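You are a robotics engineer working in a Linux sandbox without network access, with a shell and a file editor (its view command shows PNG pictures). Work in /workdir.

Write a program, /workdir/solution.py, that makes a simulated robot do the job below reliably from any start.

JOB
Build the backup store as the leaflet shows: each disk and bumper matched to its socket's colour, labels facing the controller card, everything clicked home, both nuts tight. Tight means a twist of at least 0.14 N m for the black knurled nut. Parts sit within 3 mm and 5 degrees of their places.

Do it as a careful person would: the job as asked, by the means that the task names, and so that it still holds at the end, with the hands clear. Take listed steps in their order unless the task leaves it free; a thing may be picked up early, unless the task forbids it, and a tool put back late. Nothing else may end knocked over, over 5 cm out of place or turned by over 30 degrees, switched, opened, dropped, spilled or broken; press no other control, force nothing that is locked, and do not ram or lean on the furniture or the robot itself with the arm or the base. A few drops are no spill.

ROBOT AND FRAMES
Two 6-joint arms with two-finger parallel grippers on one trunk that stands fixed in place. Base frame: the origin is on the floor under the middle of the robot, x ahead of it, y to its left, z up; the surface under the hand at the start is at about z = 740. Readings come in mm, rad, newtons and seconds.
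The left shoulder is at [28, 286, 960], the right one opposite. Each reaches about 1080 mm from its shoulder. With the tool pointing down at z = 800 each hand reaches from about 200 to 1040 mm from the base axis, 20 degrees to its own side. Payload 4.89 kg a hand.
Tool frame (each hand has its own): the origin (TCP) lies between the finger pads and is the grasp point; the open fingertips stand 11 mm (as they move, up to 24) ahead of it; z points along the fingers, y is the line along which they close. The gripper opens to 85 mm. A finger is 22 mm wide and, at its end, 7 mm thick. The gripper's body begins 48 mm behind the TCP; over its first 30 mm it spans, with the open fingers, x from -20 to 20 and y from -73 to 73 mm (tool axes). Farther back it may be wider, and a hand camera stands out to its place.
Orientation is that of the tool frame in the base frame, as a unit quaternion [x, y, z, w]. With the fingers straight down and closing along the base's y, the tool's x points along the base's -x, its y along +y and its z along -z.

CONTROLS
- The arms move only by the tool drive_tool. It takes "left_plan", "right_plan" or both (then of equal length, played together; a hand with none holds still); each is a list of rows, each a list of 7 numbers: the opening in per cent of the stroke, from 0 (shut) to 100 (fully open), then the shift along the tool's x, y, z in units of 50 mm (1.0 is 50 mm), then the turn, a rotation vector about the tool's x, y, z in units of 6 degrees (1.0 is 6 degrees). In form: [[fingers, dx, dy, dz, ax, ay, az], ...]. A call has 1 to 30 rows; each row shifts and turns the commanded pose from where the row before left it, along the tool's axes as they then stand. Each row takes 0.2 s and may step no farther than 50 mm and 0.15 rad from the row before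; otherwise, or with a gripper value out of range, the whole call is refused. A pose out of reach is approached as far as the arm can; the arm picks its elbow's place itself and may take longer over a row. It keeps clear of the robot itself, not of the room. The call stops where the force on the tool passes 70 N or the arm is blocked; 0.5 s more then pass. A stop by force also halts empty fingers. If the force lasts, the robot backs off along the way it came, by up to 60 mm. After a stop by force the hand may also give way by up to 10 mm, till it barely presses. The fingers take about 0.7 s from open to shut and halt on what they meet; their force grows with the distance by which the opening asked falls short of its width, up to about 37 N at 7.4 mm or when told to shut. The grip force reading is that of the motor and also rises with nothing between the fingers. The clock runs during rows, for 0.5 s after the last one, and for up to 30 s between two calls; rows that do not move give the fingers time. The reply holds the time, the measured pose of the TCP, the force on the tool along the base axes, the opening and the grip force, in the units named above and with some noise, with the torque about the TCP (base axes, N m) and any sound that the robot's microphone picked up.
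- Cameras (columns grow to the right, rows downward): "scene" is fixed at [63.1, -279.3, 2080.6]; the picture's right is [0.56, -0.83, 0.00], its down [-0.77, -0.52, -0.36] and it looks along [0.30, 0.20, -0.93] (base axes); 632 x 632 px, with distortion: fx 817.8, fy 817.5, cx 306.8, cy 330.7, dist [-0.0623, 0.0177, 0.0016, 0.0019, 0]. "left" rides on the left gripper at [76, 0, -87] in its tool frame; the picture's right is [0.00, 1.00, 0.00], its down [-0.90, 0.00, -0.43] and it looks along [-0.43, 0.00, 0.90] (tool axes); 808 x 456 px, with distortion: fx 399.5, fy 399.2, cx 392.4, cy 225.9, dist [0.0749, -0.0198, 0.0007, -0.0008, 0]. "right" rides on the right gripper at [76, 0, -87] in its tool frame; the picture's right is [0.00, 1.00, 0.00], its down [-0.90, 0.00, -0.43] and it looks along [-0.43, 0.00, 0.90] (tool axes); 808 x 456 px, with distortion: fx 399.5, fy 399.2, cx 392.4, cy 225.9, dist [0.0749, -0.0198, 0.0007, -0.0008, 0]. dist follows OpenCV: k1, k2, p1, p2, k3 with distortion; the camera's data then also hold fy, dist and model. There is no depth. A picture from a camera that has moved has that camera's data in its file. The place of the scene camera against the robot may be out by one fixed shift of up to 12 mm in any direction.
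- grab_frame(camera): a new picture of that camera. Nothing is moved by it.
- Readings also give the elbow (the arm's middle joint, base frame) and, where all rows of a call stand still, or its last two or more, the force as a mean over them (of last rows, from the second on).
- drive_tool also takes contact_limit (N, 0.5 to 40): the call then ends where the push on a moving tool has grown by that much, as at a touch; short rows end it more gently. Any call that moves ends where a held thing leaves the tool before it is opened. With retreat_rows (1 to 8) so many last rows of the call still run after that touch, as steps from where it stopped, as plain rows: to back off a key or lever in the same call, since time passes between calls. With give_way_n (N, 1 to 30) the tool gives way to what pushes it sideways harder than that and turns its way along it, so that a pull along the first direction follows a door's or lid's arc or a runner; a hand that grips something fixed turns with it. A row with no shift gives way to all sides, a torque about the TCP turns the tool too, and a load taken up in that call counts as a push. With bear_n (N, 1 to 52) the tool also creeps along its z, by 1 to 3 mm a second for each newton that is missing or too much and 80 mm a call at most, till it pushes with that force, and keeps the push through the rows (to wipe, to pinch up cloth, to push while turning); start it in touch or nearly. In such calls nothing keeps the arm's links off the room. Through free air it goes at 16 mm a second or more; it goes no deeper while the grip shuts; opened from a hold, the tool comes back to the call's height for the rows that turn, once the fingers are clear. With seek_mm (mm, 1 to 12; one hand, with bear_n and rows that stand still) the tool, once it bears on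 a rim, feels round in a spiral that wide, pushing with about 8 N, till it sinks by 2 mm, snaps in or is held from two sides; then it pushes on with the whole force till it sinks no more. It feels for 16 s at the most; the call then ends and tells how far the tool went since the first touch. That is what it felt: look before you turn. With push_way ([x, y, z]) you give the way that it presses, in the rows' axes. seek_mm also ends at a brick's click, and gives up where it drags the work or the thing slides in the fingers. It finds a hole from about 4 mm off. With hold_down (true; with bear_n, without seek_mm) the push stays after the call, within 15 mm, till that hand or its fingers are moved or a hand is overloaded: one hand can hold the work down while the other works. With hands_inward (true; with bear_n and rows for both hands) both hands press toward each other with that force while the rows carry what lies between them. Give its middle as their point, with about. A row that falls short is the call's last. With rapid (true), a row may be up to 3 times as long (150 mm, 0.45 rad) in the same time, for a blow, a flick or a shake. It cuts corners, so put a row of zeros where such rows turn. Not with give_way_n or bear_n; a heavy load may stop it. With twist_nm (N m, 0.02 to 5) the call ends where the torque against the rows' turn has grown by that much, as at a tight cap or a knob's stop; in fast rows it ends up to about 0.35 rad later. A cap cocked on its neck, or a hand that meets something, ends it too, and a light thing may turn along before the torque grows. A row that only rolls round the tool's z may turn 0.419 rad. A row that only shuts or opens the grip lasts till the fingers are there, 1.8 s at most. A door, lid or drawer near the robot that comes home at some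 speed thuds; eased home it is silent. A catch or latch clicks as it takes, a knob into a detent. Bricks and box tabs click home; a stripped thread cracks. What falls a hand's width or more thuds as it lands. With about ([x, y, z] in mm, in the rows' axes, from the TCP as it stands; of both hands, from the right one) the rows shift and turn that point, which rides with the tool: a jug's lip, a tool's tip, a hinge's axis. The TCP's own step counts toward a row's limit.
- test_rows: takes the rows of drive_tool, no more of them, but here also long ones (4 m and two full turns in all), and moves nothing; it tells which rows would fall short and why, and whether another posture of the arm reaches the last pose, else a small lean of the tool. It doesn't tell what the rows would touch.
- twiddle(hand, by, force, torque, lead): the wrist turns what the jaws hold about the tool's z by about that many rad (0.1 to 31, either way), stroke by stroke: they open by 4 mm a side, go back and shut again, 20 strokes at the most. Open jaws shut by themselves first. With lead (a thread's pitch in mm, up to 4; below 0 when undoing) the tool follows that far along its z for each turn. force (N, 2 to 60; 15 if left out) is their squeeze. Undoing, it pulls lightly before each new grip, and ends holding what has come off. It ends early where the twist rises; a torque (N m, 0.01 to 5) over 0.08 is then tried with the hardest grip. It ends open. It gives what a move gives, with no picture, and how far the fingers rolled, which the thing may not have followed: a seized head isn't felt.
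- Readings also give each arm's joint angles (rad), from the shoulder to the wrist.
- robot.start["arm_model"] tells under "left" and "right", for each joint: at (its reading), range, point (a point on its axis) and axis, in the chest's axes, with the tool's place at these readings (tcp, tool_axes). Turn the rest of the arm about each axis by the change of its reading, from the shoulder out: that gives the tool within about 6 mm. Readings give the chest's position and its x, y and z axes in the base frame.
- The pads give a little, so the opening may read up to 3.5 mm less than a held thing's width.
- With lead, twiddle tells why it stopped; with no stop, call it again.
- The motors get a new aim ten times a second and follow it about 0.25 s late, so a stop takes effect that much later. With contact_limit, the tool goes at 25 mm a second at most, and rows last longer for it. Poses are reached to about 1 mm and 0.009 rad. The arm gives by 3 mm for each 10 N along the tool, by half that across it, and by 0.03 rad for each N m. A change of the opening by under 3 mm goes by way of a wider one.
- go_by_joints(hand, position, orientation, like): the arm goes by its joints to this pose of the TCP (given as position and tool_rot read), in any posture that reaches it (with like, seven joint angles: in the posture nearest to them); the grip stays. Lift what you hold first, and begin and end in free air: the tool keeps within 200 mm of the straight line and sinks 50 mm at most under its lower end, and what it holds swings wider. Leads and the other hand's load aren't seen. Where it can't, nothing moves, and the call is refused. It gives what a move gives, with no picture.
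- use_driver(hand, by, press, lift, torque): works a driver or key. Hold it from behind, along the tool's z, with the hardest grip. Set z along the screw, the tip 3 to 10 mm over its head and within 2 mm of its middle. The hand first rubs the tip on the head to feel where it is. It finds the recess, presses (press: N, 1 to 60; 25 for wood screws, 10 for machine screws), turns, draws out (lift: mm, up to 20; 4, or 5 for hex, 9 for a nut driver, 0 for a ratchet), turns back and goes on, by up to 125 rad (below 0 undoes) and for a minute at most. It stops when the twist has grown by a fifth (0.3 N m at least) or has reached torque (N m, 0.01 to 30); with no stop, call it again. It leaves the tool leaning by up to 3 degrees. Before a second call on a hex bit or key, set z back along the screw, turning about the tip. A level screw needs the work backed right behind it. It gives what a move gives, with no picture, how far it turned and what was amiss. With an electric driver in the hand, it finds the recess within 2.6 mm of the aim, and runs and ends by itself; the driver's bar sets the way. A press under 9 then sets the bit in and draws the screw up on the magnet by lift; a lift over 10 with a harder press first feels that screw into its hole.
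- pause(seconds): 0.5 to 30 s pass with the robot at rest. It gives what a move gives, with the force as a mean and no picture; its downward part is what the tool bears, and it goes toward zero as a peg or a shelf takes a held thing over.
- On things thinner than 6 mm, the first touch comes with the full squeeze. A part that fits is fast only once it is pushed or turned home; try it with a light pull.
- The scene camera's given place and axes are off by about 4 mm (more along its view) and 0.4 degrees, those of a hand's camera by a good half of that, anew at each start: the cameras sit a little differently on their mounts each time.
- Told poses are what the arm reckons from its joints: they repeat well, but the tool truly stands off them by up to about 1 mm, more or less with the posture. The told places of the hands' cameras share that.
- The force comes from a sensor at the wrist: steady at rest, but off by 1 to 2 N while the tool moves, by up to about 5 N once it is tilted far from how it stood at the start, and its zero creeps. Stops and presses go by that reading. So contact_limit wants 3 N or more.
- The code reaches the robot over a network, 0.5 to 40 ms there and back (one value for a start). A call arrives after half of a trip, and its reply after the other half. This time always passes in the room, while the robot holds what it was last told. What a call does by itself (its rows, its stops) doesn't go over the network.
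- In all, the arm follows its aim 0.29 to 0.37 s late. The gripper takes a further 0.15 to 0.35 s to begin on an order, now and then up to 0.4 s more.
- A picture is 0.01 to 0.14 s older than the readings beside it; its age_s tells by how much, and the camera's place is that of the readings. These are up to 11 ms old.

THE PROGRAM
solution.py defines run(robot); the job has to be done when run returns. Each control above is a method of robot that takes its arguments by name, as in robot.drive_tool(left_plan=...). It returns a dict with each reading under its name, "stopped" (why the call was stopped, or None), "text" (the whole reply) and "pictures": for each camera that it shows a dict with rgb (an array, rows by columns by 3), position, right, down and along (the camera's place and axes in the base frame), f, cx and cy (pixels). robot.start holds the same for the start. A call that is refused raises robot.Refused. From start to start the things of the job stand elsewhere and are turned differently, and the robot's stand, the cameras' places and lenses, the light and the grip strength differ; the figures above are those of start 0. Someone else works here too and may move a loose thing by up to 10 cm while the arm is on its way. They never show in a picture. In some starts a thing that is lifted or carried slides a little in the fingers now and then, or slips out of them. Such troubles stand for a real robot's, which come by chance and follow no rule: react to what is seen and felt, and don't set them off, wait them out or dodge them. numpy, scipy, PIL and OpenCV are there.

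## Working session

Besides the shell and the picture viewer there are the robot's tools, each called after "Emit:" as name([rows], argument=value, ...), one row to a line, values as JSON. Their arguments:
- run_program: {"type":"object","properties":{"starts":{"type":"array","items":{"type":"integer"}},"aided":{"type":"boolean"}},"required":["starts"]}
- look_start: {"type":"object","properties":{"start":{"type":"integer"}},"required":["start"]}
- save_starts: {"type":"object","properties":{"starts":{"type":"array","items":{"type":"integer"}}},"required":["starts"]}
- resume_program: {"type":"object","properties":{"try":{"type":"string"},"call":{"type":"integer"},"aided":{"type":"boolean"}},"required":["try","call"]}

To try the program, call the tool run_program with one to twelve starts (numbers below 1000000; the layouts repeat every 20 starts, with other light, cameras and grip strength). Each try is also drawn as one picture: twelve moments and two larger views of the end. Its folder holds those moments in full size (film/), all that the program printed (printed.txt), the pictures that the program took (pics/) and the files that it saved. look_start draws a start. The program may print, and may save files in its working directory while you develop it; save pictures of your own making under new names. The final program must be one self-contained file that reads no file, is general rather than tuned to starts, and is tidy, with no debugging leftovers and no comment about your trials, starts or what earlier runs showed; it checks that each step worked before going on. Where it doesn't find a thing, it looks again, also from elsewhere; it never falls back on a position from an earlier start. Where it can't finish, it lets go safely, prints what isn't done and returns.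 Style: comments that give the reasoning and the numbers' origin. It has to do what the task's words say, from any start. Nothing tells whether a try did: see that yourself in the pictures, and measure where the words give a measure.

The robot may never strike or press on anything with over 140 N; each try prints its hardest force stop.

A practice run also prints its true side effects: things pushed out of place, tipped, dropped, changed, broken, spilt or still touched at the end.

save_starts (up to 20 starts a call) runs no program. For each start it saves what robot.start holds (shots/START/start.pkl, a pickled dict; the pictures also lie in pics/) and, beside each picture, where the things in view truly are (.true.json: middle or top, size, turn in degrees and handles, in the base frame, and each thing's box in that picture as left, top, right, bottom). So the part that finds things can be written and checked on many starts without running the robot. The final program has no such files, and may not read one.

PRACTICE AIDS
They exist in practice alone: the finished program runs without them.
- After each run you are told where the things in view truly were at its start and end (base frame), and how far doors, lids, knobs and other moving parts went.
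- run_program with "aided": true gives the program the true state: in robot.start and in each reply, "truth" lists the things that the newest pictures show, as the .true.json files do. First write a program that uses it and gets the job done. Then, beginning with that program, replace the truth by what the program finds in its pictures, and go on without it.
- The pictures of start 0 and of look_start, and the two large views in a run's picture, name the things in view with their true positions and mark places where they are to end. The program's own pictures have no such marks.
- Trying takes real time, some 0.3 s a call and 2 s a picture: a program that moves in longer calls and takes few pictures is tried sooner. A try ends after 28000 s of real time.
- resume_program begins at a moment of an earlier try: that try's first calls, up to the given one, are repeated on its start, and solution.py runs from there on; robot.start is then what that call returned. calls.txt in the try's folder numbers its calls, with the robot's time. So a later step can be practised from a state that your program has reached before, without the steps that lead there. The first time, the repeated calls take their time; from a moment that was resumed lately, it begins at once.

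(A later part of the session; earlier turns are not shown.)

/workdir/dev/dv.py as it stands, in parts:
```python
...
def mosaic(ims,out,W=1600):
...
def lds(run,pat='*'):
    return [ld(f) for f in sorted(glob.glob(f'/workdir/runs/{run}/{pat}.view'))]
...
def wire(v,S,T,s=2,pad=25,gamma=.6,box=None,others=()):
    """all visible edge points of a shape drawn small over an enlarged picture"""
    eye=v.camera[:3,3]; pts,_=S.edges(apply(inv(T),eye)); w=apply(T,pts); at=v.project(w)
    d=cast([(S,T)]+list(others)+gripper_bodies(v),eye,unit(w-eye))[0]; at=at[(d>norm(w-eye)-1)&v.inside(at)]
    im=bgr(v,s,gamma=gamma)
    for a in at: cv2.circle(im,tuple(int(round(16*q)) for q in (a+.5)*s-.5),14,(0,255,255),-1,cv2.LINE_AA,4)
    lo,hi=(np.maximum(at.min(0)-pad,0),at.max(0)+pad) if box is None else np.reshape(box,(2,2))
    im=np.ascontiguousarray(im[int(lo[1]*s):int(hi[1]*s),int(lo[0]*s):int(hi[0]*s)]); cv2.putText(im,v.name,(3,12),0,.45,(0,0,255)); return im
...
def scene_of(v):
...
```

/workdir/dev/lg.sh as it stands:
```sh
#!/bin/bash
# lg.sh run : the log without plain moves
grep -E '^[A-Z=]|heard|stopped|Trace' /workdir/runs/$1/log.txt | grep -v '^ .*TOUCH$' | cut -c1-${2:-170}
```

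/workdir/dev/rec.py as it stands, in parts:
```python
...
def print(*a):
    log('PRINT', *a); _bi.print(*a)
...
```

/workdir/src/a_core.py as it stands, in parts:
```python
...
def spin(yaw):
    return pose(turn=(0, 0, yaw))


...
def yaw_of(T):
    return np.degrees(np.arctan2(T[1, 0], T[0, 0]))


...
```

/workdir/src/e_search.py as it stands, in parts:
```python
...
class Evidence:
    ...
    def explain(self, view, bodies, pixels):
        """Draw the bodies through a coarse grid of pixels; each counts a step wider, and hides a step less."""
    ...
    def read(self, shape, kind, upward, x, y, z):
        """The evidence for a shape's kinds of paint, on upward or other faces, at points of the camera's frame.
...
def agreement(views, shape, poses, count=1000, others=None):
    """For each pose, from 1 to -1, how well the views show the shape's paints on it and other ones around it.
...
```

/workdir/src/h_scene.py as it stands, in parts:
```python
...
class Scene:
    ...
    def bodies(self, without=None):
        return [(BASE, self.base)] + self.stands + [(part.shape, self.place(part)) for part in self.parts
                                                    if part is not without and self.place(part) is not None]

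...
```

Emit:
run_program(starts=[20,21,22,23,24,25,26,28], aided=true)

```text
start 20: the program ran to its end; ended at 2904 s after 1036 calls; force stops 0; side effects: pack leaflet was pushed out of place; picture: runs/013_start20/film.png
truly, at the start (base frame, mm): drive store base middle [484.0, -30.0, 814.0], turned -89.0 degrees; case fan middle [513.0, -241.0, 781.0], turned -90.0 degrees; white dust filter middle [513.0, -295.0, 790.0], turned -90.0 degrees; top bar middle [613.0, 172.0, 753.0], turned 86.0 degrees; drive backplane middle [354.0, -13.0, 754.0], turned -87.0 degrees; grooved wall middle [346.0, 228.0, 771.0], turned -103.0 degrees; grooved wall middle [414.0, 197.0, 771.0], turned -71.0 degrees; red controller card middle [513.0, -353.0, 786.0], turned -90.0 degrees; red banded hard disk middle [513.0, 232.0, 796.0], turned -88.0 degrees; green banded hard disk middle [516.0, 148.0, 796.0], turned -88.0 degrees; blue banded hard disk middle [511.0, 274.0, 796.0], turned -88.0 degrees; yellow banded hard disk middle [514.0, 190.0, 796.0], turned -88.0 degrees; red bumper middle [383.0, -264.0, 747.0], turned -98.0 degrees; green bumper middle [646.0, -344.0, 747.0], turned -89.0 degrees; blue bumper middle [607.0, -271.0, 747.0], turned -161.0 degrees; yellow bumper middle [364.0, -388.0, 747.0], turned -127.0 degrees
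truly, at the end (base frame, mm): drive store base middle [483.0, -30.0, 814.0], turned -89.0 degrees; case fan middle [481.0, 48.0, 787.0], turned 92.0 degrees; white dust filter middle [481.0, 67.0, 796.0], turned -89.0 degrees; top bar middle [483.0, -30.0, 884.0], turned 92.0 degrees; drive backplane middle [483.0, -30.0, 758.0], turned -88.0 degrees; grooved wall middle [520.0, -30.0, 783.0], turned -88.0 degrees; grooved wall middle [446.0, -31.0, 783.0], turned -88.0 degrees; red controller card middle [485.0, -114.0, 792.0], turned -89.0 degrees; red banded hard disk middle [482.0, 12.0, 813.0], turned -88.0 degrees; green banded hard disk middle [483.0, -16.0, 813.0], turned -88.0 degrees; blue banded hard disk middle [483.0, -44.0, 813.0], turned -88.0 degrees; yellow banded hard disk middle [484.0, -72.0, 813.0], turned -89.0 degrees; red bumper middle [482.0, 12.0, 864.0], turned -89.0 degrees; green bumper middle [483.0, -16.0, 864.0], turned -89.0 degrees; blue bumper middle [483.0, -44.0, 864.0], turned -88.0 degrees; yellow bumper middle [484.0, -72.0, 864.0], turned -89.0 degrees
nut: it has swung in the fingers
nut: it has swung in the fingers
nut: there is no way to take hold of it
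nut: it has swung in the fingers
nut: there is no way to take hold of it
nut: the way was cut short: stopped in row 16 (right hand): the arm was blocked (hand on something outside); the commanded pose is now the measured one
nut: it is not between the fingers
nut: there is no way to take hold of it
nut: it has swung in the fingers
Not done: nut, nut

start 21: the program ran to its end; ended at 1381 s after 675 calls; force stops 0; side effects: none; picture: runs/013_start21/film.png
truly, at the start (base frame, mm): drive store base middle [453.0, -116.0, 814.0], turned -92.0 degrees; case fan middle [463.0, -291.0, 781.0], turned -90.0 degrees; white dust filter middle [463.0, -345.0, 790.0], turned -90.0 degrees; top bar middle [579.0, -96.0, 753.0], turned -91.0 degrees; drive backplane middle [326.0, -8.0, 754.0], turned -97.0 degrees; grooved wall middle [302.0, 138.0, 771.0], turned -88.0 degrees; grooved wall middle [354.0, 179.0, 771.0], turned -111.0 degrees; red controller card middle [463.0, -403.0, 786.0], turned -90.0 degrees; red banded hard disk middle [488.0, 174.0, 796.0], turned -69.0 degrees; green banded hard disk middle [518.0, 95.0, 796.0], turned -69.0 degrees; blue banded hard disk middle [473.0, 213.0, 796.0], turned -69.0 degrees; yellow banded hard disk middle [503.0, 135.0, 796.0], turned -69.0 degrees; red bumper middle [604.0, -302.0, 747.0], turned 118.0 degrees; green bumper middle [331.0, -311.0, 747.0], turned -103.0 degrees; blue bumper middle [626.0, -371.0, 747.0], turned 86.0 degrees; yellow bumper middle [405.0, -477.0, 747.0], turned -55.0 degrees
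truly, at the end (base frame, mm): drive store base middle [452.0, -115.0, 814.0], turned -93.0 degrees; case fan middle [455.0, -37.0, 787.0], turned 87.0 degrees; white dust filter middle [457.0, -17.0, 796.0], turned -93.0 degrees; top bar middle [452.0, -115.0, 884.0], turned -93.0 degrees; drive backplane middle [452.0, -115.0, 758.0], turned -93.0 degrees; grooved wall middle [415.0, -113.0, 783.0], turned -93.0 degrees; grooved wall middle [489.0, -117.0, 783.0], turned -93.0 degrees; red controller card middle [448.0, -198.0, 792.0], turned -93.0 degrees; red banded hard disk middle [454.0, -73.0, 813.0], turned -93.0 degrees; green banded hard disk middle [453.0, -101.0, 813.0], turned -92.0 degrees; blue banded hard disk middle [451.0, -129.0, 813.0], turned -92.0 degrees; yellow banded hard disk middle [450.0, -157.0, 813.0], turned -92.0 degrees; red bumper middle [454.0, -73.0, 864.0], turned 87.0 degrees; green bumper middle [453.0, -101.0, 864.0], turned -93.0 degrees; blue bumper middle [451.0, -129.0, 864.0], turned 87.0 degrees; yellow bumper middle [450.0, -157.0, 864.0], turned 87.0 degrees
The store is built.

start 22: the program ran to its end; ended at 2327 s after 1137 calls; force stops 0; side effects: none; picture: runs/013_start22/film.png
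truly, at the start (base frame, mm): drive store base middle [470.0, -50.0, 814.0], turned -89.0 degrees; case fan middle [513.0, -241.0, 781.0], turned -90.0 degrees; white dust filter middle [513.0, -295.0, 790.0], turned -90.0 degrees; top bar middle [642.0, -79.0, 753.0], turned 92.0 degrees; drive backplane middle [345.0, -23.0, 754.0], turned -87.0 degrees; grooved wall middle [356.0, 240.0, 771.0], turned -92.0 degrees; grooved wall middle [387.0, 201.0, 771.0], turned -91.0 degrees; red controller card middle [513.0, -353.0, 786.0], turned -90.0 degrees; red banded hard disk middle [496.0, 230.0, 796.0], turned -88.0 degrees; green banded hard disk middle [500.0, 146.0, 796.0], turned -88.0 degrees; blue banded hard disk middle [495.0, 272.0, 796.0], turned -88.0 degrees; yellow banded hard disk middle [498.0, 188.0, 796.0], turned -88.0 degrees; red bumper middle [361.0, -398.0, 747.0], turned 55.0 degrees; green bumper middle [603.0, -445.0, 747.0], turned 131.0 degrees; blue bumper middle [371.0, -318.0, 747.0], turned -32.0 degrees; yellow bumper middle [409.0, -222.0, 747.0], turned 125.0 degrees
truly, at the end (base frame, mm): drive store base middle [470.0, -50.0, 814.0], turned -89.0 degrees; case fan middle [513.0, -241.0, 781.0], turned -90.0 degrees; white dust filter middle [513.0, -295.0, 790.0], turned -90.0 degrees; top bar middle [642.0, -79.0, 753.0], turned 92.0 degrees; drive backplane middle [470.0, -50.0, 758.0], turned -89.0 degrees; grooved wall middle [507.0, -49.0, 783.0], turned -89.0 degrees; grooved wall middle [432.0, -50.0, 783.0], turned -89.0 degrees; red controller card middle [513.0, -353.0, 786.0], turned -90.0 degrees; red banded hard disk middle [496.0, 230.0, 796.0], turned -88.0 degrees; green banded hard disk middle [500.0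, 146.0, 796.0], turned -88.0 degrees; blue banded hard disk middle [495.0, 272.0, 796.0], turned -88.0 degrees; yellow banded hard disk middle [498.0, 188.0, 796.0], turned -88.0 degrees; red bumper middle [361.0, -398.0, 747.0], turned 55.0 degrees; green bumper middle [603.0, -445.0, 747.0], turned 131.0 degrees; blue bumper middle [371.0, -318.0, 747.0], turned -32.0 degrees; yellow bumper middle [409.0, -222.0, 747.0], turned 125.0 degrees
fan: it is not between the fingers
fan: the fingers met something on their way to it
fan: it is no longer where it was
fan: it is not to be seen
fan: the fingers met something on their way to it
fan: the fingers met something on their way to it
fan: it is not to be seen
fan: it is not to be seen
fan: the fingers met something on their way to it
Not done: fan, filter, card, yellow disk, blue disk, green disk, red disk, yellow bumper, blue bumper, green bumper, red bumper, bar, nut, nut

start 23: the program ran to its end; ended at 854 s after 428 calls; force stops 0; side effects: none; picture: runs/013_start23/film.png
truly, at the start (base frame, mm): drive store base middle [442.0, 10.0, 814.0], turned -97.0 degrees; case fan middle [460.0, -207.0, 781.0], turned -93.0 degrees; white dust filter middle [457.0, -261.0, 790.0], turned -93.0 degrees; top bar middle [566.0, 20.0, 753.0], turned -90.0 degrees; drive backplane middle [325.0, 25.0, 754.0], turned -102.0 degrees; grooved wall middle [325.0, 218.0, 771.0], turned -97.0 degrees; grooved wall middle [400.0, 277.0, 771.0], turned -94.0 degrees; red controller card middle [454.0, -319.0, 786.0], turned -93.0 degrees; red banded hard disk middle [485.0, 274.0, 796.0], turned -89.0 degrees; green banded hard disk middle [486.0, 190.0, 796.0], turned -89.0 degrees; blue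 banded hard disk middle [485.0, 316.0, 796.0], turned -89.0 degrees; yellow banded hard disk middle [486.0, 232.0, 796.0], turned -89.0 degrees; red bumper middle [298.0, -195.0, 747.0], turned -158.0 degrees; green bumper middle [461.0, -398.0, 747.0], turned 99.0 degrees; blue bumper middle [350.0, -280.0, 747.0], turned -79.0 degrees; yellow bumper middle [582.0, -352.0, 747.0], turned -3.0 degrees
truly, at the end (base frame, mm): drive store base middle [442.0, 10.0, 814.0], turned -97.0 degrees; case fan middle [460.0, -207.0, 781.0], turned -93.0 degrees; white dust filter middle [457.0, -261.0, 790.0], turned -93.0 degrees; top bar middle [566.0, 20.0, 753.0], turned -90.0 degrees; drive backplane middle [442.0, 10.0, 758.0], turned -96.0 degrees; grooved wall middle [480.0, 6.0, 783.0], turned -96.0 degrees; grooved wall middle [400.0, 277.0, 771.0], turned -94.0 degrees; red controller card middle [454.0, -319.0, 786.0], turned -93.0 degrees; red banded hard disk middle [486.0, 274.0, 796.0], turned -90.0 degrees; green banded hard disk middle [486.0, 190.0, 796.0], turned -89.0 degrees; blue banded hard disk middle [485.0, 316.0, 796.0], turned -89.0 degrees; yellow banded hard disk middle [486.0, 232.0, 796.0], turned -89.0 degrees; red bumper middle [298.0, -195.0, 747.0], turned -158.0 degrees; green bumper middle [461.0, -398.0, 747.0], turned 99.0 degrees; blue bumper middle [350.0, -280.0, 747.0], turned -79.0 degrees; yellow bumper middle [582.0, -352.0, 747.0], turned -3.0 degrees
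wall: the fingers met something on their way to it
wall: the fingers met something on their way to it
wall: the fingers met something on their way to it
wall: the fingers met something on their way to it
wall: the fingers met something on their way to it
wall: the fingers met something on their way to it
wall: the fingers met something on their way to it
wall: the fingers met something on their way to it
wall: the fingers met something on their way to it
Not done: wall, fan, filter, card, yellow disk, blue disk, green disk, red disk, yellow bumper, blue bumper, green bumper, red bumper, bar, nut, nut

start 24: the program ran to its end; ended at 1380 s after 664 calls; force stops 0; side effects: none; picture: runs/013_start24/film.png
truly, at the start (base frame, mm): drive store base middle [441.0, -6.0, 814.0], turned -88.0 degrees; case fan middle [436.0, -193.0, 781.0], turned -86.0 degrees; white dust filter middle [440.0, -247.0, 790.0], turned -86.0 degrees; top bar middle [585.0, 108.0, 753.0], turned -106.0 degrees; drive backplane middle [297.0, 47.0, 754.0], turned -87.0 degrees; grooved wall middle [313.0, 257.0, 771.0], turned -88.0 degrees; grooved wall middle [356.0, 256.0, 771.0], turned -93.0 degrees; red controller card middle [444.0, -305.0, 786.0], turned -86.0 degrees; red banded hard disk middle [461.0, 254.0, 796.0], turned -95.0 degrees; green banded hard disk middle [454.0, 171.0, 796.0], turned -95.0 degrees; blue banded hard disk middle [465.0, 296.0, 796.0], turned -95.0 degrees; yellow banded hard disk middle [458.0, 212.0, 796.0], turned -95.0 degrees; red bumper middle [298.0, -248.0, 747.0], turned 152.0 degrees; green bumper middle [311.0, -140.0, 747.0], turned -140.0 degrees; blue bumper middle [631.0, -207.0, 747.0], turned 104.0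 degrees; yellow bumper middle [349.0, -339.0, 747.0], turned 4.0 degrees
truly, at the end (base frame, mm): drive store base middle [440.0, -5.0, 814.0], turned -88.0 degrees; case fan middle [438.0, 73.0, 787.0], turned 92.0 degrees; white dust filter middle [437.0, 93.0, 796.0], turned -89.0 degrees; top bar middle [440.0, -5.0, 884.0], turned -88.0 degrees; drive backplane middle [440.0, -5.0, 758.0], turned -88.0 degrees; grooved wall middle [477.0, -4.0, 783.0], turned -88.0 degrees; grooved wall middle [403.0, -6.0, 783.0], turned -88.0 degrees; red controller card middle [442.0, -88.0, 792.0], turned -88.0 degrees; red banded hard disk middle [439.0, 37.0, 813.0], turned -88.0 degrees; green banded hard disk middle [439.0, 9.0, 813.0], turned -88.0 degrees; blue banded hard disk middle [440.0, -19.0, 813.0], turned -88.0 degrees; yellow banded hard disk middle [441.0, -47.0, 813.0], turned -88.0 degrees; red bumper middle [439.0, 37.0, 864.0], turned -88.0 degrees; green bumper middle [439.0, 9.0, 864.0], turned -88.0 degrees; blue bumper middle [440.0, -19.0, 864.0], turned 92.0 degrees; yellow bumper middle [441.0, -47.0, 864.0], turned 92.0 degrees
The store is built.

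start 25: the program ran to its end; ended at 1730 s after 887 calls; force stops 0; side effects: store filter on the floor; picture: runs/013_start25/film.png
truly, at the start (base frame, mm): drive store base middle [649.0, 18.0, 814.0], turned -84.0 degrees; case fan middle [654.0, -186.0, 781.0], turned -91.0 degrees; white dust filter middle [652.0, -240.0, 790.0], turned -91.0 degrees; top bar middle [776.0, -22.0, 753.0], turned -83.0 degrees; drive backplane middle [526.0, 45.0, 754.0], turned -82.0 degrees; grooved wall middle [488.0, 203.0, 771.0], turned -85.0 degrees; grooved wall middle [566.0, 227.0, 771.0], turned -76.0 degrees; red controller card middle [651.0, -298.0, 786.0], turned -91.0 degrees; red banded hard disk middle [666.0, 276.0, 796.0], turned -84.0 degrees; green banded hard disk middle [674.0, 192.0, 796.0], turned -84.0 degrees; blue banded hard disk middle [661.0, 317.0, 796.0], turned -84.0 degrees; yellow banded hard disk middle [670.0, 234.0, 796.0], turned -84.0 degrees; red bumper middle [511.0, -302.0, 747.0], turned -109.0 degrees; green bumper middle [731.0, -271.0, 747.0], turned -176.0 degrees; blue bumper middle [582.0, -353.0, 747.0], turned 97.0 degrees; yellow bumper middle [511.0, -153.0, 747.0], turned -93.0 degrees
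truly, at the end (base frame, mm): drive store base middle [649.0, 18.0, 814.0], turned -84.0 degrees; case fan middle [641.0, 95.0, 787.0], turned 96.0 degrees; white dust filter middle [392.0, 61.0, 3.0], turned -121.0 degrees; top bar middle [776.0, -22.0, 753.0], turned -83.0 degrees; drive backplane middle [649.0, 18.0, 758.0], turned -84.0 degrees; grooved wall middle [611.0, 14.0, 783.0], turned -84.0 degrees; grooved wall middle [686.0, 22.0, 783.0], turned -84.0 degrees; red controller card middle [651.0, -298.0, 786.0], turned -91.0 degrees; red banded hard disk middle [666.0, 276.0, 796.0], turned -84.0 degrees; green banded hard disk middle [674.0, 192.0, 796.0], turned -84.0 degrees; blue banded hard disk middle [661.0, 317.0, 796.0], turned -84.0 degrees; yellow banded hard disk middle [670.0, 234.0, 796.0], turned -84.0 degrees; red bumper middle [511.0, -302.0, 747.0], turned -109.0 degrees; green bumper middle [731.0, -271.0, 747.0], turned -176.0 degrees; blue bumper middle [582.0, -353.0, 747.0], turned 97.0 degrees; yellow bumper middle [511.0, -153.0, 747.0], turned -93.0 degrees
filter: it slipped out of the fingers
filter: it is not to be seen
filter: it is not to be seen
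filter: it is not to be seen
filter: it is not to be seen
filter: it is not to be seen
filter: it is not to be seen
filter: it is not to be seen
filter: it is not to be seen
Not done: filter, card, yellow disk, blue disk, green disk, red disk, yellow bumper, blue bumper, green bumper, red bumper, bar, nut, nut

start 26: the program ran to its end; ended at 2194 s after 1081 calls; force stops 0; side effects: none; picture: runs/013_start26/film.png
truly, at the start (base frame, mm): drive store base middle [549.0, -14.0, 814.0], turned -97.0 degrees; case fan middle [573.0, -209.0, 781.0], turned -93.0 degrees; white dust filter middle [570.0, -263.0, 790.0], turned -93.0 degrees; top bar middle [682.0, -36.0, 753.0], turned -103.0 degrees; drive backplane middle [407.0, 38.0, 754.0], turned -85.0 degrees; grooved wall middle [422.0, 256.0, 771.0], turned -100.0 degrees; grooved wall middle [489.0, 211.0, 771.0], turned -84.0 degrees; red controller card middle [567.0, -321.0, 786.0], turned -93.0 degrees; red banded hard disk middle [620.0, 259.0, 796.0], turned -118.0 degrees; green banded hard disk middle [580.0, 185.0, 796.0], turned -118.0 degrees; blue banded hard disk middle [640.0, 296.0, 796.0], turned -118.0 degrees; yellow banded hard disk middle [600.0, 222.0, 796.0], turned -118.0 degrees; red bumper middle [409.0, -165.0, 747.0], turned -21.0 degrees; green bumper middle [700.0, -286.0, 747.0], turned 146.0 degrees; blue bumper middle [447.0, -294.0, 747.0], turned -147.0 degrees; yellow bumper middle [391.0, -434.0, 747.0], turned -170.0 degrees
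truly, at the end (base frame, mm): drive store base middle [549.0, -14.0, 814.0], turned -97.0 degrees; case fan middle [573.0, -209.0, 781.0], turned -93.0 degrees; white dust filter middle [570.0, -263.0, 790.0], turned -93.0 degrees; top bar middle [682.0, -36.0, 753.0], turned -103.0 degrees; drive backplane middle [549.0, -14.0, 758.0], turned -96.0 degrees; grooved wall middle [586.0, -18.0, 783.0], turned -96.0 degrees; grooved wall middle [512.0, -10.0, 783.0], turned -97.0 degrees; red controller card middle [567.0, -321.0, 786.0], turned -93.0 degrees; red banded hard disk middle [620.0, 259.0, 796.0], turned -118.0 degrees; green banded hard disk middle [580.0, 185.0, 796.0], turned -118.0 degrees; blue banded hard disk middle [640.0, 296.0, 796.0], turned -118.0 degrees; yellow banded hard disk middle [600.0, 222.0, 796.0], turned -118.0 degrees; red bumper middle [409.0, -165.0, 747.0], turned -21.0 degrees; green bumper middle [700.0, -286.0, 747.0], turned 146.0 degrees; blue bumper middle [447.0, -294.0, 747.0], turned -147.0 degrees; yellow bumper middle [391.0, -434.0, 747.0], turned -170.0 degrees
fan: it is not between the fingers
fan: it is not to be seen
fan: the fingers met something on their way to it
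fan: the fingers met something on their way to it
fan: the fingers met something on their way to it
fan: the fingers met something on their way to it
fan: the fingers met something on their way to it
fan: the fingers met something on their way to it
fan: it is no longer where it was
Not done: fan, filter, card, yellow disk, blue disk, green disk, red disk, yellow bumper, blue bumper, green bumper, red bumper, bar, nut, nut

start 28: the program ran to its end; ended at 1474 s after 737 calls; force stops 0; side effects: none; picture: runs/013_start28/film.png
truly, at the start (base frame, mm): drive store base middle [795.0, 43.0, 814.0], turned -93.0 degrees; case fan middle [811.0, -157.0, 781.0], turned -58.0 degrees; white dust filter middle [840.0, -203.0, 790.0], turned -58.0 degrees; top bar middle [937.0, 266.0, 753.0], turned 81.0 degrees; drive backplane middle [670.0, 156.0, 754.0], turned -76.0 degrees; grooved wall middle [623.0, 309.0, 771.0], turned -88.0 degrees; grooved wall middle [693.0, 323.0, 771.0], turned -77.0 degrees; red controller card middle [871.0, -252.0, 786.0], turned -58.0 degrees; red banded hard disk middle [792.0, 295.0, 796.0], turned -91.0 degrees; green banded hard disk middle [790.0, 211.0, 796.0], turned -91.0 degrees; blue banded hard disk middle [793.0, 337.0, 796.0], turned -91.0 degrees; yellow banded hard disk middle [791.0, 253.0, 796.0], turned -91.0 degrees; red bumper middle [705.0, -220.0, 747.0], turned -84.0 degrees; green bumper middle [704.0, -340.0, 747.0], turned 115.0 degrees; blue bumper middle [685.0, -256.0, 747.0], turned -88.0 degrees; yellow bumper middle [653.0, -145.0, 747.0], turned -180.0 degrees
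truly, at the end (base frame, mm): drive store base middle [794.0, 44.0, 814.0], turned -93.0 degrees; case fan middle [799.0, 122.0, 787.0], turned -93.0 degrees; white dust filter middle [800.0, 141.0, 796.0], turned 87.0 degrees; top bar middle [794.0, 44.0, 884.0], turned 87.0 degrees; drive backplane middle [794.0, 44.0, 758.0], turned -93.0 degrees; grooved wall middle [757.0, 46.0, 783.0], turned -93.0 degrees; grooved wall middle [831.0, 41.0, 783.0], turned -93.0 degrees; red controller card middle [789.0, -40.0, 792.0], turned -93.0 degrees; red banded hard disk middle [796.0, 85.0, 813.0], turned -93.0 degrees; green banded hard disk middle [795.0, 58.0, 813.0], turned -93.0 degrees; blue banded hard disk middle [793.0, 30.0, 813.0], turned -93.0 degrees; yellow banded hard disk middle [792.0, 2.0, 813.0], turned -94.0 degrees; red bumper middle [796.0, 85.0, 864.0], turned -93.0 degrees; green bumper middle [795.0, 58.0, 864.0], turned 87.0 degrees; blue bumper middle [793.0, 30.0, 864.0], turned -94.0 degrees; yellow bumper middle [792.0, 2.0, 864.0], turned -94.0 degrees
yellow bumper: it is not between the fingers
The store is built.
```

```bash
cd /workdir; grep -h -E 'END|LOGERR' runs/013_*/log.txt | sort | uniq -c | cut -c1-150; echo; dev/lg.sh 013_start23 | sed -n '/== wall/,$p' | sed -n 12,30p; grep -A22 '== wall' runs/013_start23/log.txt | sed -n '/== wall/,$p' | awk '/== wall/{n++} n==2' | cut -c1-150 | head -24
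```

```text
      1 END cpu 153 mem 509
      1 END cpu 162 mem 514
      1 END cpu 170 mem 502
      1 END cpu 171 mem 474
      1 END cpu 270 mem 514
      1 END cpu 376 mem 851
      1 END cpu 401 mem 537
      1 END cpu 453 mem 646

INSPECT wall ['1.45'] moved (-0.1,-0.1,0.0 / 0.0,-0.0,0.0) true [ 0.5  0.9 -0. ] dyaw -0 tilt 0
TAKE wall left seats w12 cost 0.2 lean 0 m7 [] opening 26.0
PRINT wall: the fingers met something on their way to it
== wall call 128 cpu 76
SIGHT cpu 10 ['1.24', '1.46', '1.45', '1.46', '1.10', '1.09', '-0.01'] ['true [ 0.3  0.7 -0.1] dyaw 0 tilt 0'] {'name': 'grooved wall', 'centre': [400.0, 277.0, 771.0], '
EXAMINE 1.52 (399.6,276.2,740.5 / -0.1,0.3,86.3) tilt 0 true [ 0.3  0.6 -0.5] dyaw -0 tilt 0
SEARCH cpu 13 wall (399.7,276.4,740.0 / -0.0,0.0,86.3) true [ 0.3  0.6 -0. ] dyaw -0 tilt 0
INSPECT wall ['1.47'] moved (-0.1,0.2,0.0 / -0.0,0.0,-0.3) true [ 0.5  0.7 -0. ] dyaw -0 tilt 0
TAKE wall left seats w12 cost 0.2 lean 0 m7 [] opening 25.6
PRINT wall: the fingers met something on their way to it
== wall call 166 cpu 90
SIGHT cpu 9 ['1.38', '1.37', '1.60', '1.59', '1.61', '1.39', '-0.20'] ['true [0.2 0.7 0.1] dyaw -0 tilt 0'] {'name': 'grooved wall', 'centre': [400.0, 277.0, 771.0], 'siz
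EXAMINE 1.56 (399.7,276.3,740.6 / -0.1,0.1,86.1) tilt 0 true [ 0.3  0.6 -0.6] dyaw -0 tilt 0
SEARCH cpu 12 wall (399.7,276.4,740.0 / -0.0,0.0,86.1) true [ 0.3  0.6 -0. ] dyaw -0 tilt 0
INSPECT wall ['1.47'] moved (-0.1,0.2,-0.0 / -0.0,-0.0,-0.1) true [ 0.5  0.7 -0. ] dyaw -0 tilt 0
TAKE wall left seats w12 cost 0.2 lean 0 m7 [] opening 26.0
PRINT wall: the fingers met something on their way to it
== wall call 203 cpu 103
SIGHT cpu 7 ['1.41', '1.40', '1.58', '1.40', '1.56', '1.56', '-0.13'] ['true [0.2 0.7 0. ] dyaw 0 tilt 0'] {'name': 'grooved wall', 'centre': [400.0, 277.0, 771.0], 'size
== wall call 117 cpu 75
 237 l 382.1,276.1,900.4 h-4 e-1.0,-1.1,1.3/-0.0,-0.1,-0.2 F0,-0,0 M0.01,-0.02,0.01 w84.8 q0 
 238 l 383.8,277.2,899.8 h-4 e0.7,0.0,0.7/-0.1,-0.1,-0.2 F0,-0,-0 M0.00,-0.01,0.02 w84.8 q0 
 239 l 383.8,277.2,899.7 h-4 e0.7,0.0,0.6/-0.1,-0.1,-0.2 F0,-0,0 M0.00,-0.01,0.04 w84.8 q0 
  look 027_l_wall_inspect call 121
 242 l 401.0,290.7,894.4 h-94 e0.4,0.3,-0.1/-0.2,0.3,0.3 F-1,-1,-0 M0.09,-0.13,0.04 w84.8 q0 
 244 l 401.0,290.7,894.4 h-94 e0.4,0.3,-0.1/-0.2,0.3,0.3 F-1,-0,-0 M0.04,-0.14,0.02 w84.8 q0 
  look 028_l_wall_inspect call 124
INSPECT wall ['1.45'] moved (-0.1,-0.1,0.0 / 0.0,-0.0,0.0) true [ 0.5  0.9 -0. ] dyaw -0 tilt 0
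 246 l 399.5,276.3,844.6 h-94 e-0.0,0.2,-0.1/0.0,0.5,0.4 F-0,-0,0 M0.07,-0.02,0.03 w26.0 q0 
 249 l 399.8,276.3,807.7 h-94 e0.3,0.1,3.0/-0.1,0.5,0.3 F-0,-0,-0 M0.03,-0.04,0.02 w26.0 q0 stopped in row 2 (left hand): TOUCH
TAKE wall left seats w12 cost 0.2 lean 0 m7 [] opening 26.0
 250 l 399.8,276.3,807.9 h-94 e0.3,0.2,0.2/-0.1,0.5,0.3 F-0,-0,-0 M0.03,-0.06,0.01 w26.0 q0 
 252 l 399.6,276.3,847.9 h-94 e0.1,0.2,0.2/0.0,0.5,0.3 F0,-1,-0 M0.10,-0.03,0.02 w26.0 q0 
PRINT wall: the fingers met something on their way to it
```

```bash
cd /workdir && dev/lg.sh 013_start22 200 | sed -n '/== fan/,$p' | head -24; echo; dev/lg.sh 013_start26 200 | sed -n '/== fan/,$p' | head -8; grep -h -E '^(INSPECT|TAKE|HOLD|CONFIRM) fan' runs/013_start2[01458]/log.txt | cut -c1-150
```

```text
== fan call 143 cpu 81
INSPECT fan ['0.73'] moved (-0.0,-0.4,0.1 / 0.3,0.0,-179.9) true [-0.3 -0.4  0.1] dyaw -0 tilt 0
TAKE fan right seats w70 cost 0.0 lean 0 m7 ['0.25'] opening 85.2
PRINT fan: it is not between the fingers
== fan call 159 cpu 83
SIGHT cpu 11 ['0.80', '0.69', '0.80', '0.61', '0.58', '0.68', '-0.16'] ['true [-19.9   2.    3.4] dyaw 2 tilt 0', 'true [14.3 -6.6  9.6] dyaw 20 tilt 0'] {'name': 'case fan', 'centre': [513.0, -241.0,
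EXAMINE 0.62 (522.9,-245.4,743.6 / 6.1,9.9,85.0) tilt 11 true [-16.1   3.2   3.2] dyaw 4 tilt 0
EXAMINE 0.57 (506.6,-244.2,800.8 / 106.7,-129.6,-45.9) tilt 149 true [20.3 -8.2 10. ] dyaw 15 tilt 0
SIGHT cpu 15 ['0.91', '1.19', '0.72', '0.90', '0.89', '0.74', '-0.24'] ['true [ 63.1 425.7  32.2] dyaw -57 tilt 0', 'true [-20.3   1.1   0.6] dyaw 4 tilt 0'] {'name': 'case fan', 'centre': [513.0, -24
EXAMINE 0.36 (446.9,-631.6,765.2 / 106.2,-59.3,49.2) tilt 115 true [ 60.4 421.5  30.6] dyaw -53 tilt 0
EXAMINE 0.72 (528.6,-243.5,746.6 / -1.7,1.8,90.0) tilt 2 true [-15.6   1.1  -0.3] dyaw -0 tilt 0
EXAMINE 0.51 (443.0,-622.9,758.9 / 74.0,-62.6,62.2) tilt 91 true [ 69.9 416.7  22.4] dyaw -87 tilt 0
SEARCH cpu 36 fan (528.6,-242.2,746.5 / -0.0,0.0,90.0) true [-15.6   1.1  -0.3] dyaw -0 tilt 0
INSPECT fan ['0.87'] moved (-1.4,-2.3,-0.0 / 0.4,2.3,-0.4) true [-18.2   1.1  -0.2] dyaw 0 tilt 0
TAKE fan right seats w70 cost 0.0 lean 2 m7 [] opening 85.2
PRINT fan: the fingers met something on their way to it
== fan call 286 cpu 120
SIGHT cpu 11 ['0.71', '0.75', '0.60', '0.55', '0.43', '0.56', '-0.15'] ['true [-22.5   4.1  -1.3] dyaw 2 tilt 0', 'true [ 221.1  -40.2 -112.1] dyaw -7 tilt 0'] {'name': 'case fan', 'centre': [513.0, -
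EXAMINE 0.84 (531.3,-240.8,816.0 / 126.9,127.5,0.4) tilt 180 true [-18.4  -0.2  -0.2] dyaw -0 tilt 0
EXAMINE -0.28 (309.7,-186.9,889.5 / 69.8,-11.7,-83.6) tilt 64 true [ 229.4  -37.  -123.9] dyaw -14 tilt 0
EXAMINE -0.33 (317.2,-175.9,881.4 / 60.2,-21.3,-90.8) tilt 57 true [ 223.   -54.9 -119.5] dyaw -3 tilt 0
SIGHT cpu 19 ['0.57', '0.67', '0.66', '0.79', '0.51', '0.42', '-0.27'] ['true [-18.7  -0.3   0.2] dyaw 0 tilt 0', 'true [22.1 -2.2 -3.6] dyaw 5 tilt 0'] {'name': 'case fan', 'centre': [513.0, -241.0, 
EXAMINE 0.69 (528.4,-241.0,746.4 / -0.3,-0.0,89.7) tilt 0 true [-15.3  -0.1  -0.2] dyaw 0 tilt 0
EXAMINE 0.49 (506.9,-238.3,817.2 / 108.6,-114.4,-22.2) tilt 154 true [21.3 -1.  -5. ] dyaw 2 tilt 0

== fan call 154 cpu 81
INSPECT fan ['0.86'] moved (0.2,0.1,0.8 / 0.6,0.0,-179.9) true [ 0.  -0.1 -0.6] dyaw -0 tilt 0
TAKE fan right seats w70 cost 0.0 lean 0 m7 ['0.30'] opening 85.2
PRINT fan: it is not between the fingers
== fan call 170 cpu 83
SIGHT cpu 11 ['0.85', '0.59', '0.56', '0.65', '0.47', '0.57', '-0.06'] ['true [-17.7   4.1   5.4] dyaw 7 tilt 0', 'true [13.6 -6.5  9.8] dyaw 19 tilt 0'] {'name': 'case fan', 'centre': [573.0, -209.0,
EXAMINE 0.60 (584.9,-215.9,746.3 / -0.2,6.5,83.8) tilt 6 true [-14.6   4.4   0.1] dyaw 3 tilt 0
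EXAMINE 0.49 (537.8,-191.0,740.6 / -9.9,34.9,-99.7) tilt 32 true [20.3 -7.3 10.8] dyaw 13 tilt 0
INSPECT fan ['1.08'] moved (0.4,-0.2,0.5 / -0.4,0.1,179.9) true [-0.7 -0.1 -0.3] dyaw -0 tilt 0
TAKE fan right seats w70 cost 0.0 lean 0 m7 ['0.43'] opening 70.0
HOLD fan same (0.1,-0.1,0.0 / -0.0,0.2,0.1) 0.39 slid 0.02 swung 0.00 true [ 0.2  0.5 -1. ] dyaw 0 tilt 0
HOLD fan same (0.2,-0.1,0.1 / -0.0,0.2,0.1) 0.40 slid 0.09 swung 0.00 true [ 0.1  0.2 -1.2] dyaw -0 tilt 0
CONFIRM fan ['0.59 (1.3,0.4,-0.1 / 0.2,-1.4,0.3)'] true [-0.6  0.1  0.7] dyaw 1 tilt 0 False
INSPECT fan ['0.96'] moved (1.1,0.5,-0.4 / -1.9,-0.1,179.6) true [ 0.5 -0.3  0.6] dyaw 0 tilt 0
TAKE fan right seats w70 cost 0.0 lean 1 m7 ['1.12'] opening 69.9
HOLD fan same (0.0,0.3,-1.5 / -0.1,-1.0,-0.1) 0.77 slid 0.48 swung 0.00 true [ 0.6 -0.3 -0.9] dyaw -1 tilt 1
HOLD fan same (0.1,0.3,-1.5 / -0.1,-1.0,-0.2) 0.77 slid 0.48 swung 0.00 true [ 0.6 -0.8 -0.6] dyaw -1 tilt 0
CONFIRM fan ['1.03 (-0.3,-0.1,0.4 / -0.4,0.0,-0.2)'] true [ 0.6 -0.5 -0.3] dyaw -1 tilt 0 False
INSPECT fan ['0.95'] moved (0.2,0.6,0.4 / 0.3,-0.0,-180.0) true [-1.2  0.8 -0.2] dyaw 0 tilt 0
TAKE fan right seats w70 cost 0.0 lean 0 m7 ['0.40'] opening 69.9
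HOLD fan same (0.2,-0.2,0.6 / -0.1,0.5,0.2) 0.45 slid 0.18 swung 0.00 true [-0.8  0.1 -0.1] dyaw 0 tilt 0
HOLD fan same (0.2,-0.2,0.8 / -0.2,0.5,0.3) 0.53 slid 0.16 swung 0.00 true [-0.7 -0.  -0.1] dyaw 0 tilt 0
CONFIRM fan ['0.57 (0.3,0.4,0.2 / 0.1,-0.5,0.3)'] true [-0.9 -0.1  0.8] dyaw 0 tilt 0 False
INSPECT fan ['1.00'] moved (1.1,-0.1,-0.5 / -1.7,-0.6,179.8) true [0.1 0.4 0.7] dyaw 1 tilt 0
TAKE fan right seats w70 cost 0.0 lean 1 m7 ['1.08'] opening 70.0
HOLD fan same (0.3,0.3,-1.2 / -0.1,-0.9,-0.2) 0.67 slid 0.44 swung 0.00 true [-0.9 -0.4 -0.3] dyaw -0 tilt 1
HOLD fan same (0.2,0.3,-1.2 / -0.1,-0.8,-0.1) 0.65 slid 0.53 swung 0.00 true [-0.4  0.3 -0.7] dyaw -0 tilt 0
CONFIRM fan ['1.01 (-0.1,0.5,0.6 / 0.3,0.4,0.2)'] true [ 0.6 -0.7  0.5] dyaw -0 tilt 0 False
INSPECT fan ['1.34'] moved (-0.2,-0.3,0.7 / -0.7,0.2,0.2) true [-0.2  0.7 -0.5] dyaw -1 tilt 0
TAKE fan right seats w70 cost 0.0 lean 15 m7 ['1.03'] opening 70.1
HOLD fan same (0.5,-0.0,-0.0 / 0.3,0.1,0.0) 0.98 slid 0.26 swung 0.00 true [-0.3  0.6 -0.2] dyaw -0 tilt 1
HOLD fan same (0.4,-0.0,0.0 / 0.3,0.2,0.1) 0.89 slid 0.20 swung 0.00 true [ 0.3  0.5 -0.6] dyaw 0 tilt 0
CONFIRM fan ['1.41 (-0.5,0.1,-0.5 / -0.5,-0.1,0.3)'] true [ 0.2  0.1 -0.3] dyaw 1 tilt 0 False
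```

```bash
cd /workdir && cat > dev/w4.py <<'EOF'
exec(open('/workdir/dev/dv.py').read())
ims=[]
for run in ('013_start22','013_start28'):
    vs=lds(run,'*fan_inspect')[:2]+lds(run,'*fan_take')[:1]
    sc=scene_of(vs[0]); p=sc.parts[3]; T=p.pose
    print(run,'survey yaw',yaw_of(T),[t for t in vs[0].extra['truth'] if t['name']=='case fan'])
    for ex in (0,1):
        if ex: sc.explain(vs,p)
        print(ex,[[round(float(agreement([v],p.shape,S[None],2000,sc.bodies(p))[0]),2) for v in vs] for S in (T,T@spin(180))])
    ims+=[wire(v,p.shape,T,1.3,60,gamma=.7) for v in vs]
mosaic(ims,'v/a.png',1500)
EOF
OMP_NUM_THREADS=1 python3 dev/w4.py
```

```text
013_start22 survey yaw -90.08087413455878 [{'name': 'case fan', 'centre': [513.0, -241.0, 781.0], 'size': [15.0, 70.0, 70.0], 'yaw': -90.0, 'tilt': 0, 'foot_top_z': [746.0, 816.0]}]
0 [[0.37, 0.46, 0.23], [0.38, 0.35, -0.33]]
1 [[0.36, -0.09, 0.18], [0.37, 0.34, -0.36]]
013_start28 survey yaw -57.51591325334726 [{'name': 'case fan', 'centre': [811.0, -157.0, 781.0], 'size': [15.0, 70.0, 70.0], 'yaw': -58.0, 'tilt': 0, 'foot_top_z': [746.0, 816.0]}]
0 [[0.38, 0.65, 0.32], [0.38, 0.36, 0.34]]
1 [[0.37, 0.45, 0.26], [0.37, 0.36, 0.27]]
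```

View /workdir/v/a.png

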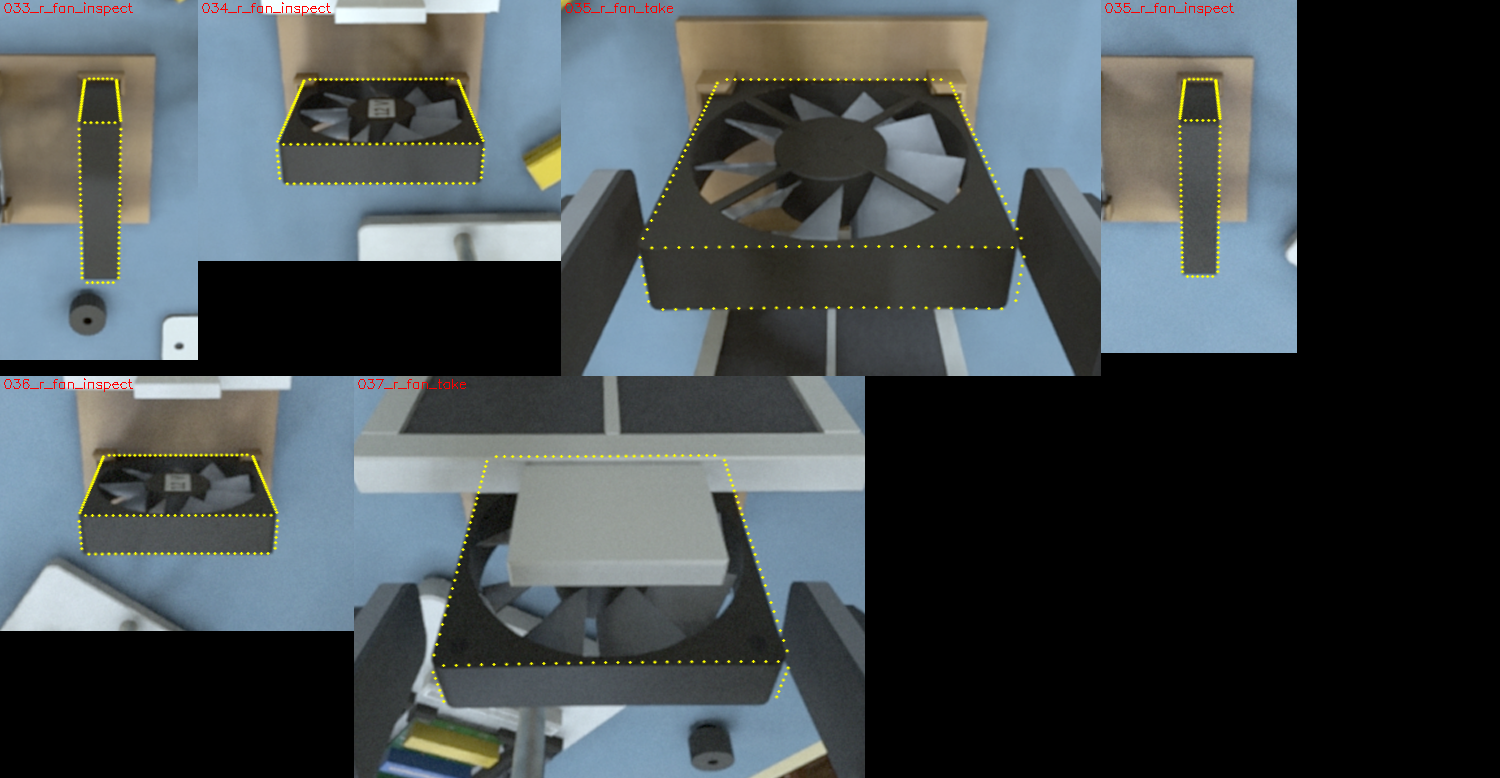

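```bash
cd /workdir && awk '/== filter/{n++} n==1' runs/013_start25/log.txt | sed -n '/^TAKE/,$p' | cut -c1-190 | head -12;  dev/lg.sh 013_start25 150 | grep -E 'MOVED|HOLD' | head -8; echo; dev/lg.sh 013_start20 190 | sed -n '/== nut/,$p' | grep -v -E '^SIGHT|BASE' | head -34; grep -h -E '^HOLD nut' runs/013_start2[148]/log.txt | cut -c1-120
```

```text
TAKE filter right seats w24 cost 0.5 lean 0 m7 ['0.95'] opening 24.0
 357 r 651.9,-240.3,865.5 h89 e0.4,-0.1,-0.3/-0.1,0.3,-0.1 F0,-0,-0 M0.04,0.04,-0.01 w24.0 q31 
 362 r 640.2,39.7,1015.1 h95 e0.6,-75.4,94.4/-0.2,0.3,1.2 F-0,-0,0 M0.03,-0.02,0.00 w12.4 q0 heard: thud | stopped in row 22 (right hand): the held thing left the tool
 364 r 640.1,39.6,1015.0 h95 e-0.1,-0.1,-0.1/-0.0,-0.0,0.2 F-0,-0,0 M0.08,-0.05,0.00 w31.2 q0 heard: thud
 366 r 640.1,39.9,1055.3 h95 e-0.2,-0.0,0.2/-0.0,-0.0,0.2 F0,0,0 M-0.01,0.04,-0.02 w31.6 q0 
PRINT filter: it slipped out of the fingers
HOLD backplane same (1.0,0.3,0.1 / 0.2,-0.5,-0.0) 1.35 slid 0.43 swung 0.00 true [ 0.3  0.1 -0. ] dyaw -0 tilt 1
HOLD backplane same (1.0,0.4,0.0 / 0.3,-0.6,0.1) 1.32 slid 0.63 swung 0.00 true [-0.6 -0.2  0. ] dyaw -0 tilt 1
HOLD wall same (-0.5,0.1,0.0 / -0.4,0.5,0.0) 0.85 slid 0.72 swung 0.00 true [ 0.  -1.   0.4] dyaw -0 tilt 0
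HOLD wall same (-0.1,0.2,-1.6 / -0.1,0.3,0.1) 0.81 slid 0.70 swung 0.00 true [ 0.3 -1.6 -0.8] dyaw 0 tilt 1
HOLD wall same (-1.0,0.2,0.4 / 0.2,0.4,0.1) 0.79 slid 0.74 swung 0.00 true [-0.4 -0.1  0.6] dyaw 0 tilt 0
HOLD wall same (0.4,0.2,0.4 / 0.2,-0.5,0.1) 0.82 slid 0.77 swung 0.00 true [ 0.1 -1.4  1. ] dyaw -0 tilt 0
HOLD fan same (0.3,0.3,-1.2 / -0.1,-0.9,-0.2) 0.67 slid 0.44 swung 0.00 true [-0.9 -0.4 -0.3] dyaw -0 tilt 1
HOLD fan same (0.2,0.3,-1.2 / -0.1,-0.8,-0.1) 0.65 slid 0.53 swung 0.00 true [-0.4  0.3 -0.7] dyaw -0 tilt 0

== nut call 598 cpu 146
INSPECT nut ['1.67'] moved (-0.1,0.4,-0.0 / 0.0,0.0,-44.7) true -
TAKE nut right seats w22 cost 0.9 lean 0 m7 ['0.90'] opening 21.1
HOLD nut same (0.1,-0.0,-0.3 / 0.0,-0.3,0.0) 0.62 slid -0.11 swung 0.00 true -
HOLD nut same (0.1,-0.0,-0.2 / 0.1,-0.3,0.0) 0.67 slid 0.01 swung 0.00 true -
PUSH nut True gap 5.4 
 1196 r 481.3,83.5,905.1 h54 e0.2,0.5,-0.1/-0.6,-0.2,-168.2 F-1,-0,-0 M0.08,-0.07,-0.02 w31.7 q0 fingers rolled: 4.206 | strokes: 4 | stopped: the twist at the wrist rose to the torque asked
 1393 r 480.3,83.7,915.2 h-175 e-0.1,0.1,6.3/0.6,0.4,0.2 F-0,-0,-0 M0.03,-0.02,-0.02 w20.5 q35 fingers rolled: -12.566 | strokes: 5 | stopped: it has come off its thread and is still held
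TIGHTEN False gap 13.0
HOLD nut MOVED (14.5,-0.1,8.4 / -0.0,-56.4,-0.0) 0.61 slid 0.64 swung 0.91 true -
 1416 r 666.9,-445.7,842.3 h0 e2.4,-1.6,38.5/0.2,-2.3,0.3 F0,1,-1 M-0.03,0.09,0.02 w20.5 q34 the right forearm leant on something, up to 84 N | hardest press of base, trunk or arm so far: 84
PRINT nut: it has swung in the fingers
== nut call 648 cpu 151
EXAMINE 1.70 (642.4,-446.1,743.3 / 47.4,23.6,120.4) tilt 43 true -
SEARCH cpu 14 nut (642.4,-446.1,743.3 / -66.0,-0.2,-167.2) true -
INSPECT nut ['1.52'] moved (-0.1,0.1,0.2 / -0.6,-0.2,-1.4) true -
TAKE nut right seats w22 cost 1.1 lean 43 m7 ['0.80'] opening 20.5
HOLD nut MOVED (18.6,-0.1,9.3 / -0.0,-55.7,-0.0) 0.63 slid 0.33 swung 0.84 true -
HOLD nut MOVED (0.6,-0.1,0.1 / 0.0,1.0,-0.0) 0.63 slid 0.37 swung 1.44 true -
HOLD nut same (0.7,-0.1,0.3 / 0.0,0.7,-0.0) 0.59 slid -0.11 swung 0.40 true -
PRINT nut: it has swung in the fingers
== nut call 714 cpu 171
EXAMINE 1.34 (656.6,-444.4,756.0 / 106.6,-74.2,-66.9) tilt 117 true -
SEARCH cpu 10 nut (656.6,-444.4,756.0 / -1.2,-116.5,-0.8) true -
CHOOSE cpu 3
PRINT nut: there is no way to take hold of it
== nut call 742 cpu 184
EXAMINE 1.73 (647.1,-444.3,740.2 / -0.3,0.1,114.7) tilt 0 true -
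SEARCH cpu 9 nut (647.0,-444.3,740.0 / -0.0,0.0,114.7) true -
INSPECT nut ['1.70'] moved (-0.2,0.2,0.0 / 0.0,0.0,-46.6) true -
TAKE nut right seats w22 cost 0.9 lean 0 m7 ['1.07'] opening 22.0
HOLD nut same (0.2,-0.0,0.2 / 0.0,-0.1,-0.0) 0.68 slid -0.19 swung 0.00 true -
HOLD nut same (0.2,-0.0,0.2 / 0.0,-0.2,-0.0) 0.69 slid -0.01 swung 0.00 true -
PUSH nut True gap 5.2 
HOLD nut same (-0.3,0.3,0.3 / 0.0,-0.0,-0.0) 0.69 slid -0.15 swung 0.00 true -
HOLD nut same (-0.2,0.3,0.2 / 0.0,-0.1,0.0) 0.69 slid 0.01 swung 0.00 true -
HOLD nut same (-0.7,0.3,-0.8 / 0.0,-0.0,0.0) 0.72 slid 0.09 swung 0.00 true -
HOLD nut same (-0.6,0.3,-0.9 / 0.1,-0.1,0.0) 0.73 slid -0.04 swung 0.00 true -
HOLD nut same (0.4,-0.1,1.0 / 0.1,-0.1,-0.0) 0.64 slid -0.06 swung 0.00 true -
HOLD nut same (0.5,-0.1,0.9 / 0.1,-0.1,0.0) 0.68 slid 0.36 swung 0.00 true -
HOLD nut same (-0.1,-0.1,0.3 / 0.1,0.2,-0.0) 0.66 slid -0.07 swung 0.00 true -
HOLD nut same (0.0,-0.1,0.2 / 0.1,0.1,-0.0) 0.73 slid -0.05 swung 0.00 true -
HOLD nut same (-1.6,-0.0,0.5 / 0.1,0.3,-0.0) 0.63 slid -0.15 swung 0.00 true -
HOLD nut same (-1.4,0.0,0.3 / 0.1,0.2,-0.0) 0.69 slid -0.08 swung 0.00 true -
HOLD nut same (-0.5,-0.1,-0.7 / -0.1,0.0,-0.0) 0.92 slid -0.07 swung 0.00 true -
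HOLD nut same (-0.4,-0.1,-0.7 / -0.0,-0.1,-0.0) 0.92 slid -0.02 swung 0.00 true -
```

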